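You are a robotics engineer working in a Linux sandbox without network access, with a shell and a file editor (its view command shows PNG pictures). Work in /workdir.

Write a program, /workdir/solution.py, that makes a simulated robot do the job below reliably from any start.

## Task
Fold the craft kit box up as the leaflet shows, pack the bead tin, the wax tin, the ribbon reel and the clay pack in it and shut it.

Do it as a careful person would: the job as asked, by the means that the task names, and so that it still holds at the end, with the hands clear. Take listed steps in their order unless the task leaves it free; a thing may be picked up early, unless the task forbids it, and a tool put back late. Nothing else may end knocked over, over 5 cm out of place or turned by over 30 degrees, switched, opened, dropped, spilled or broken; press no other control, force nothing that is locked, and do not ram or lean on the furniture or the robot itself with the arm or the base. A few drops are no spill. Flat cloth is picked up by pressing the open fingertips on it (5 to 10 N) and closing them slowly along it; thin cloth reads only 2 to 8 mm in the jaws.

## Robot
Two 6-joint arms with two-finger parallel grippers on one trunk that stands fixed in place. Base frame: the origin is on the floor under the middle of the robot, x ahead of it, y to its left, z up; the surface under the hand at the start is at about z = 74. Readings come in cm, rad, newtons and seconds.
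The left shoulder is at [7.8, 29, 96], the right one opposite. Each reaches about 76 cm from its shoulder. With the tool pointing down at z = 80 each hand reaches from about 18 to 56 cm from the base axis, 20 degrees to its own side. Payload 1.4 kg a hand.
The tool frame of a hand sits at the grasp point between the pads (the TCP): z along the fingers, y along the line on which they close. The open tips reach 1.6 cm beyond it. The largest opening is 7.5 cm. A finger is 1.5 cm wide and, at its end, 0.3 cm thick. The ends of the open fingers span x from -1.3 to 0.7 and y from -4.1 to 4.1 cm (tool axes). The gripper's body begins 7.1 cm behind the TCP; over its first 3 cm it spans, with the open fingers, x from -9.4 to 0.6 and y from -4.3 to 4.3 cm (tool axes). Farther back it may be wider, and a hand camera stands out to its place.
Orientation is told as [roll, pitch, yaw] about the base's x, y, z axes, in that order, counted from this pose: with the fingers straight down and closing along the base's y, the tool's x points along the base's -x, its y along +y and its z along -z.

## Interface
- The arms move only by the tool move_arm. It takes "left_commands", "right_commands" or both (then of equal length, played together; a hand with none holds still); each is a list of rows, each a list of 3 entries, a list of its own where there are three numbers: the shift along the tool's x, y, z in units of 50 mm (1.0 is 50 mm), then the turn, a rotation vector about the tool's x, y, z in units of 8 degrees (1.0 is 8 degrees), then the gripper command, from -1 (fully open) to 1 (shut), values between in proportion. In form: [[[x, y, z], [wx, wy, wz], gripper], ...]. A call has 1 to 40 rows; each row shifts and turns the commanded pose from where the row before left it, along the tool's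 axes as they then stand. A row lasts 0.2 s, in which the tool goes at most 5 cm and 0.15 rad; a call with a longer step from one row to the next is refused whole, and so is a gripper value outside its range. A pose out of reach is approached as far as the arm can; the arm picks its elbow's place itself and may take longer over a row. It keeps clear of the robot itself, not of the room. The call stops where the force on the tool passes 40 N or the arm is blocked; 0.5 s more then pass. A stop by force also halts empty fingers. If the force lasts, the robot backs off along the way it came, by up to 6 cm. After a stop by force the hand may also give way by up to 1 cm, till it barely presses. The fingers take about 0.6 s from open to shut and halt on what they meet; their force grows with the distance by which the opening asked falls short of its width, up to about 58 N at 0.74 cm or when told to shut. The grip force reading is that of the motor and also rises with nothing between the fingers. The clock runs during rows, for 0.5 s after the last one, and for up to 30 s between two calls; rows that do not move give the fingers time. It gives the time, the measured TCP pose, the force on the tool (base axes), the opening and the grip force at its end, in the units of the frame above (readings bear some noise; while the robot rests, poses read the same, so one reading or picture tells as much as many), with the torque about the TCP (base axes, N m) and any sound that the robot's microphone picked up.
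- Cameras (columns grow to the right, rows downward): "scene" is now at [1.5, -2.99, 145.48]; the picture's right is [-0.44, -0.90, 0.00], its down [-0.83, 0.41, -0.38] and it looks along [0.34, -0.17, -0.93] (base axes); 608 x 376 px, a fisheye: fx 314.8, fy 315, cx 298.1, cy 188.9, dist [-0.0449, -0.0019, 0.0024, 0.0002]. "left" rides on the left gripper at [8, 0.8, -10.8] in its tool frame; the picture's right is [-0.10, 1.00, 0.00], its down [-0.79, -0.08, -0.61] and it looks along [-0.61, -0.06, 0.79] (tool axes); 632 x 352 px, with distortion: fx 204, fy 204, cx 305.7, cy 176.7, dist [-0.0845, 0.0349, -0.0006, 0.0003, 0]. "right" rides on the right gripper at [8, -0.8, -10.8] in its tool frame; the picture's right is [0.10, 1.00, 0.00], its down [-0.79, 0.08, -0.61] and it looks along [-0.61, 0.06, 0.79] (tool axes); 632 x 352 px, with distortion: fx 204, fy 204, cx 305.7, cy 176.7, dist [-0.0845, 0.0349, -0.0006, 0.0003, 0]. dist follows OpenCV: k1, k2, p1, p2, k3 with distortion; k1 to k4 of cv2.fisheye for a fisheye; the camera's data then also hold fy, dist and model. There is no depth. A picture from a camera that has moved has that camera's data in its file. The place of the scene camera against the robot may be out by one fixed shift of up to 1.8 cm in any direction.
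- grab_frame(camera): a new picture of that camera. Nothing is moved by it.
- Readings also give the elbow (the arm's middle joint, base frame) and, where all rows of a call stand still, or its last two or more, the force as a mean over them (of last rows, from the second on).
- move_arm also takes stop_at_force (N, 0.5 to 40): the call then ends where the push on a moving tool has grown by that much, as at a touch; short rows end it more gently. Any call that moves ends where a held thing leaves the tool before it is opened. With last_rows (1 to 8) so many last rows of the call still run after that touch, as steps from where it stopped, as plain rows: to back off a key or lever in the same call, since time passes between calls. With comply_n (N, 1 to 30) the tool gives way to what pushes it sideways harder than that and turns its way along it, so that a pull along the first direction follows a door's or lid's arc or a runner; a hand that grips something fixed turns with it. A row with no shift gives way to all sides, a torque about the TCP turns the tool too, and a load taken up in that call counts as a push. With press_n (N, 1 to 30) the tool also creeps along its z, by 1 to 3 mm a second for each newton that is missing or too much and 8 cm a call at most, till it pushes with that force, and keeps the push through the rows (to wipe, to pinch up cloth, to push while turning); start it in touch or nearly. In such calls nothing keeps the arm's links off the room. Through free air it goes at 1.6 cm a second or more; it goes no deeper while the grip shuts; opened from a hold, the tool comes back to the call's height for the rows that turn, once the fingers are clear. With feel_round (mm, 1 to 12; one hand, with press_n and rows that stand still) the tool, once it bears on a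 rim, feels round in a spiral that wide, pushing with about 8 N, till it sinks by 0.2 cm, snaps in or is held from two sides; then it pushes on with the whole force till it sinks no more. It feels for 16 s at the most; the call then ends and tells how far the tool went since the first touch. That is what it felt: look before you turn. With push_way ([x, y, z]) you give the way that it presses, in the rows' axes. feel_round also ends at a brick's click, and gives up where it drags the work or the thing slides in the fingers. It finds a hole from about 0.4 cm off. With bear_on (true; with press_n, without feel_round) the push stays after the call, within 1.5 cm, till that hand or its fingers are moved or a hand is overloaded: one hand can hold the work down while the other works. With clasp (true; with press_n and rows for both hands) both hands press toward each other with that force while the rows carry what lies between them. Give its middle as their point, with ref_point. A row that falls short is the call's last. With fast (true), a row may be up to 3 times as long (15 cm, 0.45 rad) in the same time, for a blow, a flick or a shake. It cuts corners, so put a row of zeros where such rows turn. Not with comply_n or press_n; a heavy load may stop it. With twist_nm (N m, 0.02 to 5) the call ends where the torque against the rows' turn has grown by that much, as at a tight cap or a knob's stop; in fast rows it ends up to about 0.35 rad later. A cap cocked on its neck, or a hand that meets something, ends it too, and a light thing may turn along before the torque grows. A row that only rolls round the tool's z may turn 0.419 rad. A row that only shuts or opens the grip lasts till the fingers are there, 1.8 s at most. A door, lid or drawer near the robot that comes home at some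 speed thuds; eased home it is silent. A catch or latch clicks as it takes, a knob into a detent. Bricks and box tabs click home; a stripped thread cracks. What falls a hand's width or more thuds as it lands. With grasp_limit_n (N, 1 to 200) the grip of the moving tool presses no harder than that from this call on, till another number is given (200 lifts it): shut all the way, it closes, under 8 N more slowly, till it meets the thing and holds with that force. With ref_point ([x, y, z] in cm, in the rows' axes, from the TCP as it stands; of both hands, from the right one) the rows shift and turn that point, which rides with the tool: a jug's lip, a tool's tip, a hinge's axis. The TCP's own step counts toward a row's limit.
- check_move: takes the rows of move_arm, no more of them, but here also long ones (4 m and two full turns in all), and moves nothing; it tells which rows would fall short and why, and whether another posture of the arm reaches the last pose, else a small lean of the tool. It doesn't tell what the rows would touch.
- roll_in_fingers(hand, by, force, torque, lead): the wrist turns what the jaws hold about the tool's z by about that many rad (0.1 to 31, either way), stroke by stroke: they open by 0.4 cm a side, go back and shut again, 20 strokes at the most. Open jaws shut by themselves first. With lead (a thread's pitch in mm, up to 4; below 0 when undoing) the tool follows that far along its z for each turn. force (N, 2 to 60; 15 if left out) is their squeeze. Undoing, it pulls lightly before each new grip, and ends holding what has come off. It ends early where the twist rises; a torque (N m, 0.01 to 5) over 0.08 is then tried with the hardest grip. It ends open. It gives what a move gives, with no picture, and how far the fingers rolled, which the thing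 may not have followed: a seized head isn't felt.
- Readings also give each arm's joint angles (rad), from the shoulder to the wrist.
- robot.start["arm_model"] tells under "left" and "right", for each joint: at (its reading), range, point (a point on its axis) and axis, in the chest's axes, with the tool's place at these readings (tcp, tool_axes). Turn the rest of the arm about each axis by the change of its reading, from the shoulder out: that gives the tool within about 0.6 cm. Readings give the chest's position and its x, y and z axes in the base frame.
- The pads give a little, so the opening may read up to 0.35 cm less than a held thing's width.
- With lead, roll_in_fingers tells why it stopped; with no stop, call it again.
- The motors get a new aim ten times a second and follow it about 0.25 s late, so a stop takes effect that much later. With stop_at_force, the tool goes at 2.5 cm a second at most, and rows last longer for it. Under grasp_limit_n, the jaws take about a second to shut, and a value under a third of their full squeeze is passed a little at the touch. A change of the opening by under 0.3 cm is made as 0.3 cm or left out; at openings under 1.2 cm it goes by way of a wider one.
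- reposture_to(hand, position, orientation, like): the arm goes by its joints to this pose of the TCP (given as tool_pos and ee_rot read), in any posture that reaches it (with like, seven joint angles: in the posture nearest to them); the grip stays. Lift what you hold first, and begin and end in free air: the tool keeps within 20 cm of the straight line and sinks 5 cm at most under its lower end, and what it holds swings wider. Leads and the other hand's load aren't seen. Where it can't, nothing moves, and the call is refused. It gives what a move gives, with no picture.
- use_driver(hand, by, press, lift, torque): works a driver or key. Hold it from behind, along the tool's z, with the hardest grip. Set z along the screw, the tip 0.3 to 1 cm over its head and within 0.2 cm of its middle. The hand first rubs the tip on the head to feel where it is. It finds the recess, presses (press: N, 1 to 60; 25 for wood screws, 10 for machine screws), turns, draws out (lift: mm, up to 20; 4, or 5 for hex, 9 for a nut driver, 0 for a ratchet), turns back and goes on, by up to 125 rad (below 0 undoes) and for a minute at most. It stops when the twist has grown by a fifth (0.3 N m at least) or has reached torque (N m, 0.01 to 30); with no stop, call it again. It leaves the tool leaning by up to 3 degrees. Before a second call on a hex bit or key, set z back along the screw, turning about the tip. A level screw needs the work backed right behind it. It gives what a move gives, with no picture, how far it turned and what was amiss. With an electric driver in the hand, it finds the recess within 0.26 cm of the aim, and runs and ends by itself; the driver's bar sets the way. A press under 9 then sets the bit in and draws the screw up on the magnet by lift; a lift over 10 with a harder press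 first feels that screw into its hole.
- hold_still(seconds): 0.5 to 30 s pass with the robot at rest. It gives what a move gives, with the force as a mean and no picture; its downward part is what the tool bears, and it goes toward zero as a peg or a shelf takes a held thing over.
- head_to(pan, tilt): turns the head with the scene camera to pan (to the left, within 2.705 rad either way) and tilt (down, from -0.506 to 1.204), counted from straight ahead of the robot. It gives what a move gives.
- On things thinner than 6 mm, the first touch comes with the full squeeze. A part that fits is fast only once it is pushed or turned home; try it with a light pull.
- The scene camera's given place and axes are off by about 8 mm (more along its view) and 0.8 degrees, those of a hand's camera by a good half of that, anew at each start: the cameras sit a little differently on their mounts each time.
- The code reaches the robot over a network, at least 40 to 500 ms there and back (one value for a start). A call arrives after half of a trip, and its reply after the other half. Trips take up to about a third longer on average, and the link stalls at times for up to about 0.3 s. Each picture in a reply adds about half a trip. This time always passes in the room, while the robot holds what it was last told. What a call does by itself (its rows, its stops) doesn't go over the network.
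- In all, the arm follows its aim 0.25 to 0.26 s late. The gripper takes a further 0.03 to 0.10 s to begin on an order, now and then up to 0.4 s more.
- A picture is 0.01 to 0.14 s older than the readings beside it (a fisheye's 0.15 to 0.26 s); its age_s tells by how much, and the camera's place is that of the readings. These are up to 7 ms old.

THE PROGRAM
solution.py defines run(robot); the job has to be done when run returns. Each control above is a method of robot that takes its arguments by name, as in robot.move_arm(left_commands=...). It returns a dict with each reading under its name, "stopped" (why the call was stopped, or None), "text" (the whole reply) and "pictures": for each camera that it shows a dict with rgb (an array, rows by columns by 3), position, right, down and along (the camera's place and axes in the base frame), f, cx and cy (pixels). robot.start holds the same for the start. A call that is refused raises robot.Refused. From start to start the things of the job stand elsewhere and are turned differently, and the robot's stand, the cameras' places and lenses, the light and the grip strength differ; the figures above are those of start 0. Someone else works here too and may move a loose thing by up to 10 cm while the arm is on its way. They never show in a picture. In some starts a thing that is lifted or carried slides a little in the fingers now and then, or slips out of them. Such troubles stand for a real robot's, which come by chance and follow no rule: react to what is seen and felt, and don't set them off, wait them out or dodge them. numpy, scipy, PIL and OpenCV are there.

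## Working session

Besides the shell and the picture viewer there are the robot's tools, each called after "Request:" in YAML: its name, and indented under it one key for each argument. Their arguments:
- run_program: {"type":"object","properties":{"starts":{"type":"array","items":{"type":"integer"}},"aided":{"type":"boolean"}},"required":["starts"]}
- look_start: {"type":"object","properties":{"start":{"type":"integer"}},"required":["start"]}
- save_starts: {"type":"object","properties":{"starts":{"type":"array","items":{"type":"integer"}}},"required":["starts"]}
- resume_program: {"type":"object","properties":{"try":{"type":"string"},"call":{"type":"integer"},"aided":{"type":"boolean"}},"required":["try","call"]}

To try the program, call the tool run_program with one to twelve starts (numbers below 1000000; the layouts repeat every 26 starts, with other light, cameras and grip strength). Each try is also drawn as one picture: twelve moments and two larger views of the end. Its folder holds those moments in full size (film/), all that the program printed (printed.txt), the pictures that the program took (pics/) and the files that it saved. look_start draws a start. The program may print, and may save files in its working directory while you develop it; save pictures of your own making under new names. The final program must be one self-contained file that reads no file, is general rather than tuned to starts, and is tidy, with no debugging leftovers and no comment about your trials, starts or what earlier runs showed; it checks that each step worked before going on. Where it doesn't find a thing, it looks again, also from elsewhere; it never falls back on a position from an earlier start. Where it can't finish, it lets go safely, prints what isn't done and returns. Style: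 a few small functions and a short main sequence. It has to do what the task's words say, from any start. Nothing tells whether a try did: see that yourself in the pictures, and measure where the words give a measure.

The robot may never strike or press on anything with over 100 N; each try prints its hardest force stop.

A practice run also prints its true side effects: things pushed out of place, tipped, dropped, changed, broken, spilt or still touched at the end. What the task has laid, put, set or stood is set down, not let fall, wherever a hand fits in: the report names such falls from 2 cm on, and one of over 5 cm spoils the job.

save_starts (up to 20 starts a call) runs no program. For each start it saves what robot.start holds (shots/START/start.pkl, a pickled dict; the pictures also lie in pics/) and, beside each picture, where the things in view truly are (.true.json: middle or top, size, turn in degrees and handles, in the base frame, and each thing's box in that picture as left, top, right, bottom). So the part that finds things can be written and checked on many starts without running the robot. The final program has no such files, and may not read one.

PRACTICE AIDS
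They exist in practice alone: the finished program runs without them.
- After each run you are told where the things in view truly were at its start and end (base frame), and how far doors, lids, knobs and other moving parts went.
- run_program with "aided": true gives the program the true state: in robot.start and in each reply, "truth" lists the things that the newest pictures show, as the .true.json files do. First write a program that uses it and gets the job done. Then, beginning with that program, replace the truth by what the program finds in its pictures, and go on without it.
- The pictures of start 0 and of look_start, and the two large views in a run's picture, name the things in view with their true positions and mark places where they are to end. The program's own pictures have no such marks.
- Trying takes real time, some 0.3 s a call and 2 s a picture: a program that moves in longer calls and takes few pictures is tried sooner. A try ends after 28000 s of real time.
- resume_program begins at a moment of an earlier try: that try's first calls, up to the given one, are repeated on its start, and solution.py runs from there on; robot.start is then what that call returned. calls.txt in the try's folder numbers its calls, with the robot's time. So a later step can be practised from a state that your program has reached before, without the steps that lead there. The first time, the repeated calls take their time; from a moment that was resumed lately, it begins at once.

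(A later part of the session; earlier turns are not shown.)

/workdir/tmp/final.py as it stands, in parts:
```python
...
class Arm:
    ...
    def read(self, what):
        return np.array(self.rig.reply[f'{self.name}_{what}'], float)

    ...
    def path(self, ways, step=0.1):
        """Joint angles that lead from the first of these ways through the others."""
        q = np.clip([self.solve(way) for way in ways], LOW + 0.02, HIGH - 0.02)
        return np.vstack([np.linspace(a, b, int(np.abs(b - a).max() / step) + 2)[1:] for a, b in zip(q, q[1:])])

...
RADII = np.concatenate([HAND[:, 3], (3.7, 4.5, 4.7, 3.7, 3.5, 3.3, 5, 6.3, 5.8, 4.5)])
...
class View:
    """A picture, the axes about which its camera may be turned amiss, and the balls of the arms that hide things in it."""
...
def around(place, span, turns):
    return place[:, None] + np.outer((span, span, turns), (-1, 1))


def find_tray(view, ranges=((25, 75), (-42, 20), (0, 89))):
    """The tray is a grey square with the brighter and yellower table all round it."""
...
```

```bash
cd /workdir; ls runs/075_start144; head -5 runs/075_start144/calls.txt; cat runs/075_start*/printed.txt
```

```text
calls.txt
film
film.png
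pics
printed.txt
solution.py
1 1.9 s head_to
2 2.3 s grab_frame
3 2.9 s grab_frame
4 4.3 s reposture_to
5 6.7 s move_arm
The job is not done: the clay pack is out of reach; the steps after that were left out.
```

View /workdir/runs/075_start144/film.png

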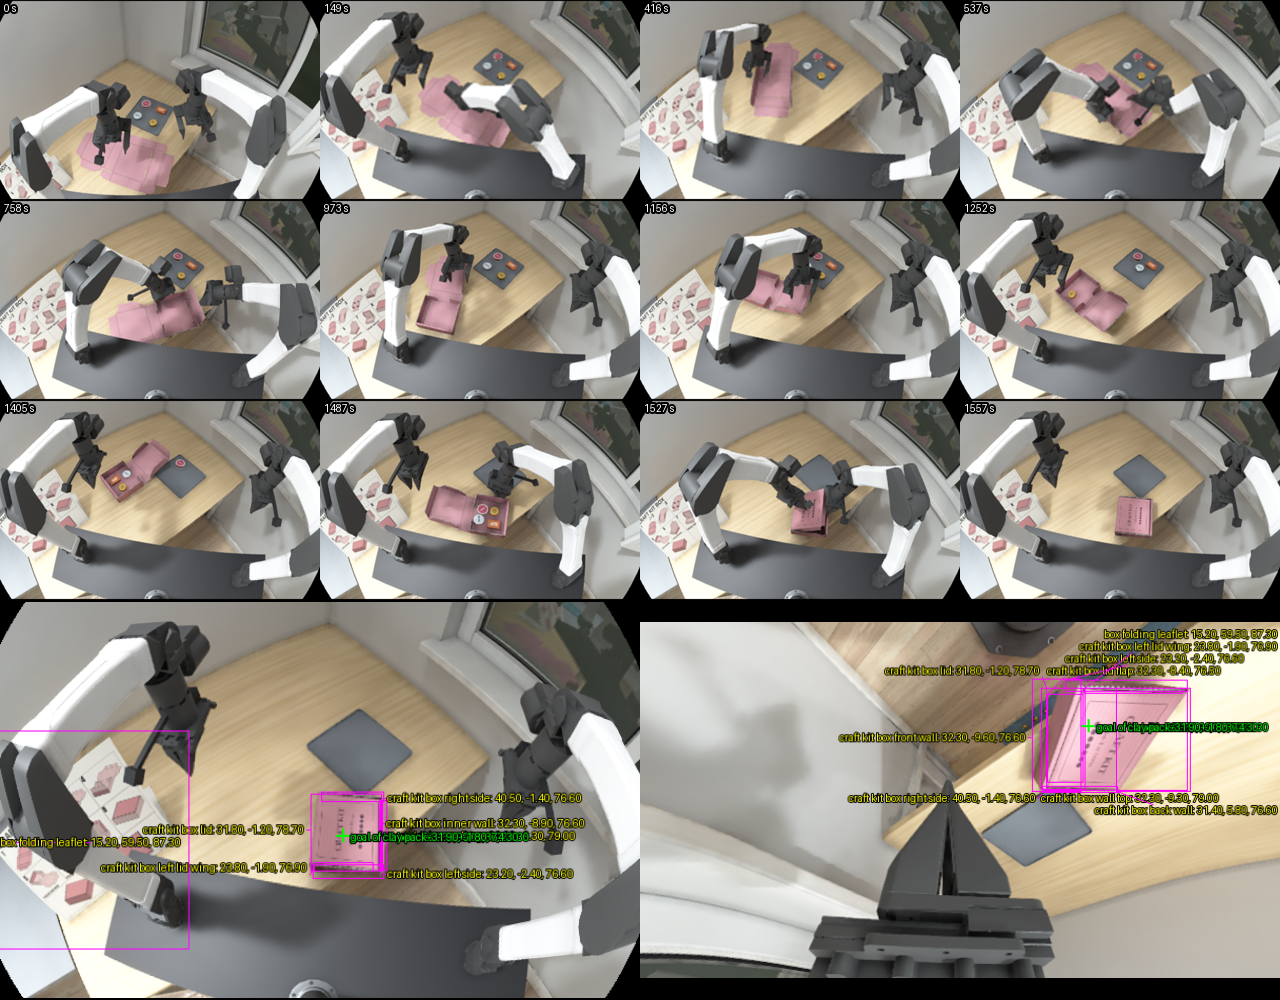

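```bash
cd /workdir; cat > tmp/t3.py <<'EOF'
import json,sys,glob,re,os
import numpy as np, cv2
src=''.join(open(f).read() for f in sorted(glob.glob('/workdir/dev/p[1-6]_*.py')))
exec(src)
from PIL import Image
def load(f):
    pic=json.load(open(f)); pic={k:(np.array(v) if isinstance(v,list) else v) for k,v in pic.items()}
    pic['rgb']=np.array(Image.open(f[:-5]+'.png').convert('RGB'))
    return View('scene',pic,np.tile(pic['position'],(6,1)),np.tile(np.eye(3),(2,1)),np.zeros((2*len(RADII),3))+[0,0,500])
if __name__=='__main__':
    run=sys.argv[1]; n=int(sys.argv[2]); place=np.array(eval(sys.argv[3]),float)
    fs=[f for f in sorted(glob.glob(run+'/pics/*_scene.json')) if not f.endswith('true.json')]
    for f in fs[2:4]+fs[-n:]:
        p=find_tray(load(f),around(place,9,36)); print(os.path.basename(f),None if p is None else p.round(1))
EOF
python3 tmp/t3.py runs/075_start144 22 "(62,-1.4,58)"; python3 tmp/t3.py runs/075_start150 16 "(65,-1,73)"; ls runs/075_start150/pics | grep png | tail -32 | tr '\n' ' '; tail -60 runs/075_start150/calls.txt | tr '\n' ';'
```

```text
010_scene.json [61.8 -2.3 56.9]
021_scene.json [62.7 -3.1 59.1]
456_scene.json [62.  -2.4 58. ]
467_scene.json [61.9 -3.6 57.4]
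469_scene.json [61.9 -2.5 59.1]
470_scene.json [62.  -2.3 57.4]
471_scene.json [61.9 -2.4 56.9]
478_scene.json [61.8 -2.4 57.4]
495_scene.json [61.8 -2.4 57.4]
507_scene.json [61.8 -2.4 56.9]
524_scene.json [61.9 -2.4 58. ]
531_scene.json None
549_scene.json [61.8 -2.3 56.3]
556_scene.json [62.1 -2.4 54.6]
562_scene.json [59.1 -2.1 47.9]
567_scene.json [56.5 -3.6 50.7]
574_scene.json [57.5 -4.1 45.6]
592_scene.json [56.7 -3.3 49. ]
599_scene.json [56.8 -3.  50.1]
610_scene.json [56.7 -3.6 51.2]
614_scene.json [56.8 -3.5 50.1]
619_scene.json [56.8 -3.  47.9]
626_scene.json [57.  -3.5 47.9]
631_scene.json [57.5 -3.8 43.4]
010_scene.json [67.2 -0.9 73. ]
021_scene.json [67.2 -1.5 74.1]
456_scene.json [67.5 -0.8 73.6]
463_scene.json [67.6 -0.6 73.6]
480_scene.json [67.5 -0.9 73. ]
497_scene.json [67.5 -0.9 74.1]
504_scene.json None
510_scene.json [66.2 -1.5 70.8]
527_scene.json [66.2 -1.5 71.3]
534_scene.json [66.2 -1.8 72.4]
540_scene.json [64.2 -0.8 71.9]
547_scene.json [64.  -1.4 72.4]
554_scene.json [64.2 -1.  71.9]
560_scene.json [64.2 -0.6 70.2]
565_scene.json [64.1 -0.4 71.9]
570_scene.json [64.1 -0.3 70.8]
575_scene.json [64.  -0.2 71.3]
580_scene.json [63.7 -0.4 70.2]
495_left.png 497_scene.png 499_left.png 503_left.png 504_scene.png 507_right.png 510_scene.png 512_right.png 519_right.png 525_right.png 527_scene.png 529_left.png 533_left.png 534_scene.png 537_left.png 540_scene.png 542_left.png 546_left.png 547_scene.png 549_left.png 553_left.png 554_scene.png 557_left.png 560_scene.png 562_left.png 565_scene.png 567_left.png 570_scene.png 572_left.png 575_scene.png 577_left.png 580_scene.png 488 1094.4 s move_arm;489 1096.0 s move_arm;490 1097.2 s move_arm;491 1099.0 s move_arm;492 1099.1 s grab_frame;493 1102.9 s move_arm;494 1103.0 s grab_frame;495 1108.7 s move_arm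;496 1108.8 s grab_frame;497 1112.2 s move_arm;498 1115.8 s move_arm;499 1118.2 s move_arm;500 1118.3 s grab_frame;501 1118.5 s grab_frame;502 1121.9 s move_arm;503 1125.3 s move_arm;504 1125.4 s grab_frame;505 1131.9 s move_arm;506 1134.9 s move_arm;507 1135.0 s grab_frame;508 1139.7 s move_arm;509 1139.8 s grab_frame;510 1143.1 s move_arm;511 1145.5 s move_arm;512 1148.0 s move_arm;513 1148.0 s grab_frame;514 1148.2 s grab_frame;515 1150.3 s move_arm;516 1150.4 s grab_frame;517 1153.8 s move_arm;518 1156.2 s move_arm;519 1158.7 s move_arm;520 1158.8 s grab_frame;521 1158.9 s grab_frame;522 1162.1 s move_arm;523 1165.5 s move_arm;524 1165.6 s grab_frame;525 1172.1 s move_arm;526 1175.2 s move_arm;527 1175.3 s grab_frame;528 1179.3 s move_arm;529 1179.4 s grab_frame;530 1185.9 s move_arm;531 1189.0 s move_arm;532 1189.1 s grab_frame;533 1193.1 s move_arm;534 1193.2 s grab_frame;535 1199.7 s move_arm;536 1202.7 s move_arm;537 1202.8 s grab_frame;538 1206.9 s move_arm;539 1207.0 s grab_frame;540 1213.5 s move_arm;541 1216.5 s move_arm;542 1216.6 s grab_frame;543 1220.6 s move_arm;544 1220.7 s grab_frame;545 1227.2 s move_arm;546 1230.1 s move_arm;547 1230.2 s grab_frame;
```

```bash
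cd /workdir; ls runs/075_start144/pics | grep png | tail -48 | head -30| tr '\n' ' '; python3 - <<'EOF'
import cv2,numpy as np,glob
def tile(f,crop):
    im=cv2.imread(f)
    if 'scene' in f: im=cv2.resize(im[crop],(480,330),interpolation=cv2.INTER_CUBIC)
    else: im=cv2.resize(im[::-1,::-1][30:352,80:550],(480,330))
    cv2.putText(im,f.split('/')[1][9:]+' '+f.split('/')[-1][:-4],(3,15),0,.55,(0,255,0),2); return im
a=[f for f in sorted(glob.glob('runs/075_start144/pics/*.png')) if 549<=int(f.split('/')[-1][:3])<=574]
b=[f for f in sorted(glob.glob('runs/075_start150/pics/*.png')) if 554<=int(f.split('/')[-1][:3])<=580]
t=[tile(f,np.s_[60:260,170:460]) for f in a]+[tile(f,np.s_[60:260,170:460]) for f in b]
t=t[:24]
while len(t)%4:t.append(t[0]*0)
cv2.imwrite('tmp/m.png',np.vstack([np.hstack(t[i:i+4]) for i in range(0,len(t),4)]))
EOF
```

```text
495_scene.png 497_left.png 507_scene.png 509_left.png 516_left.png 522_left.png 524_scene.png 526_left.png 530_left.png 531_scene.png 534_right.png 541_right.png 547_right.png 549_scene.png 551_left.png 555_left.png 556_scene.png 559_left.png 562_scene.png 564_right.png 567_scene.png 569_left.png 573_left.png 574_scene.png 577_right.png 584_right.png 590_right.png 592_scene.png 594_right.png 598_right.png 
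```

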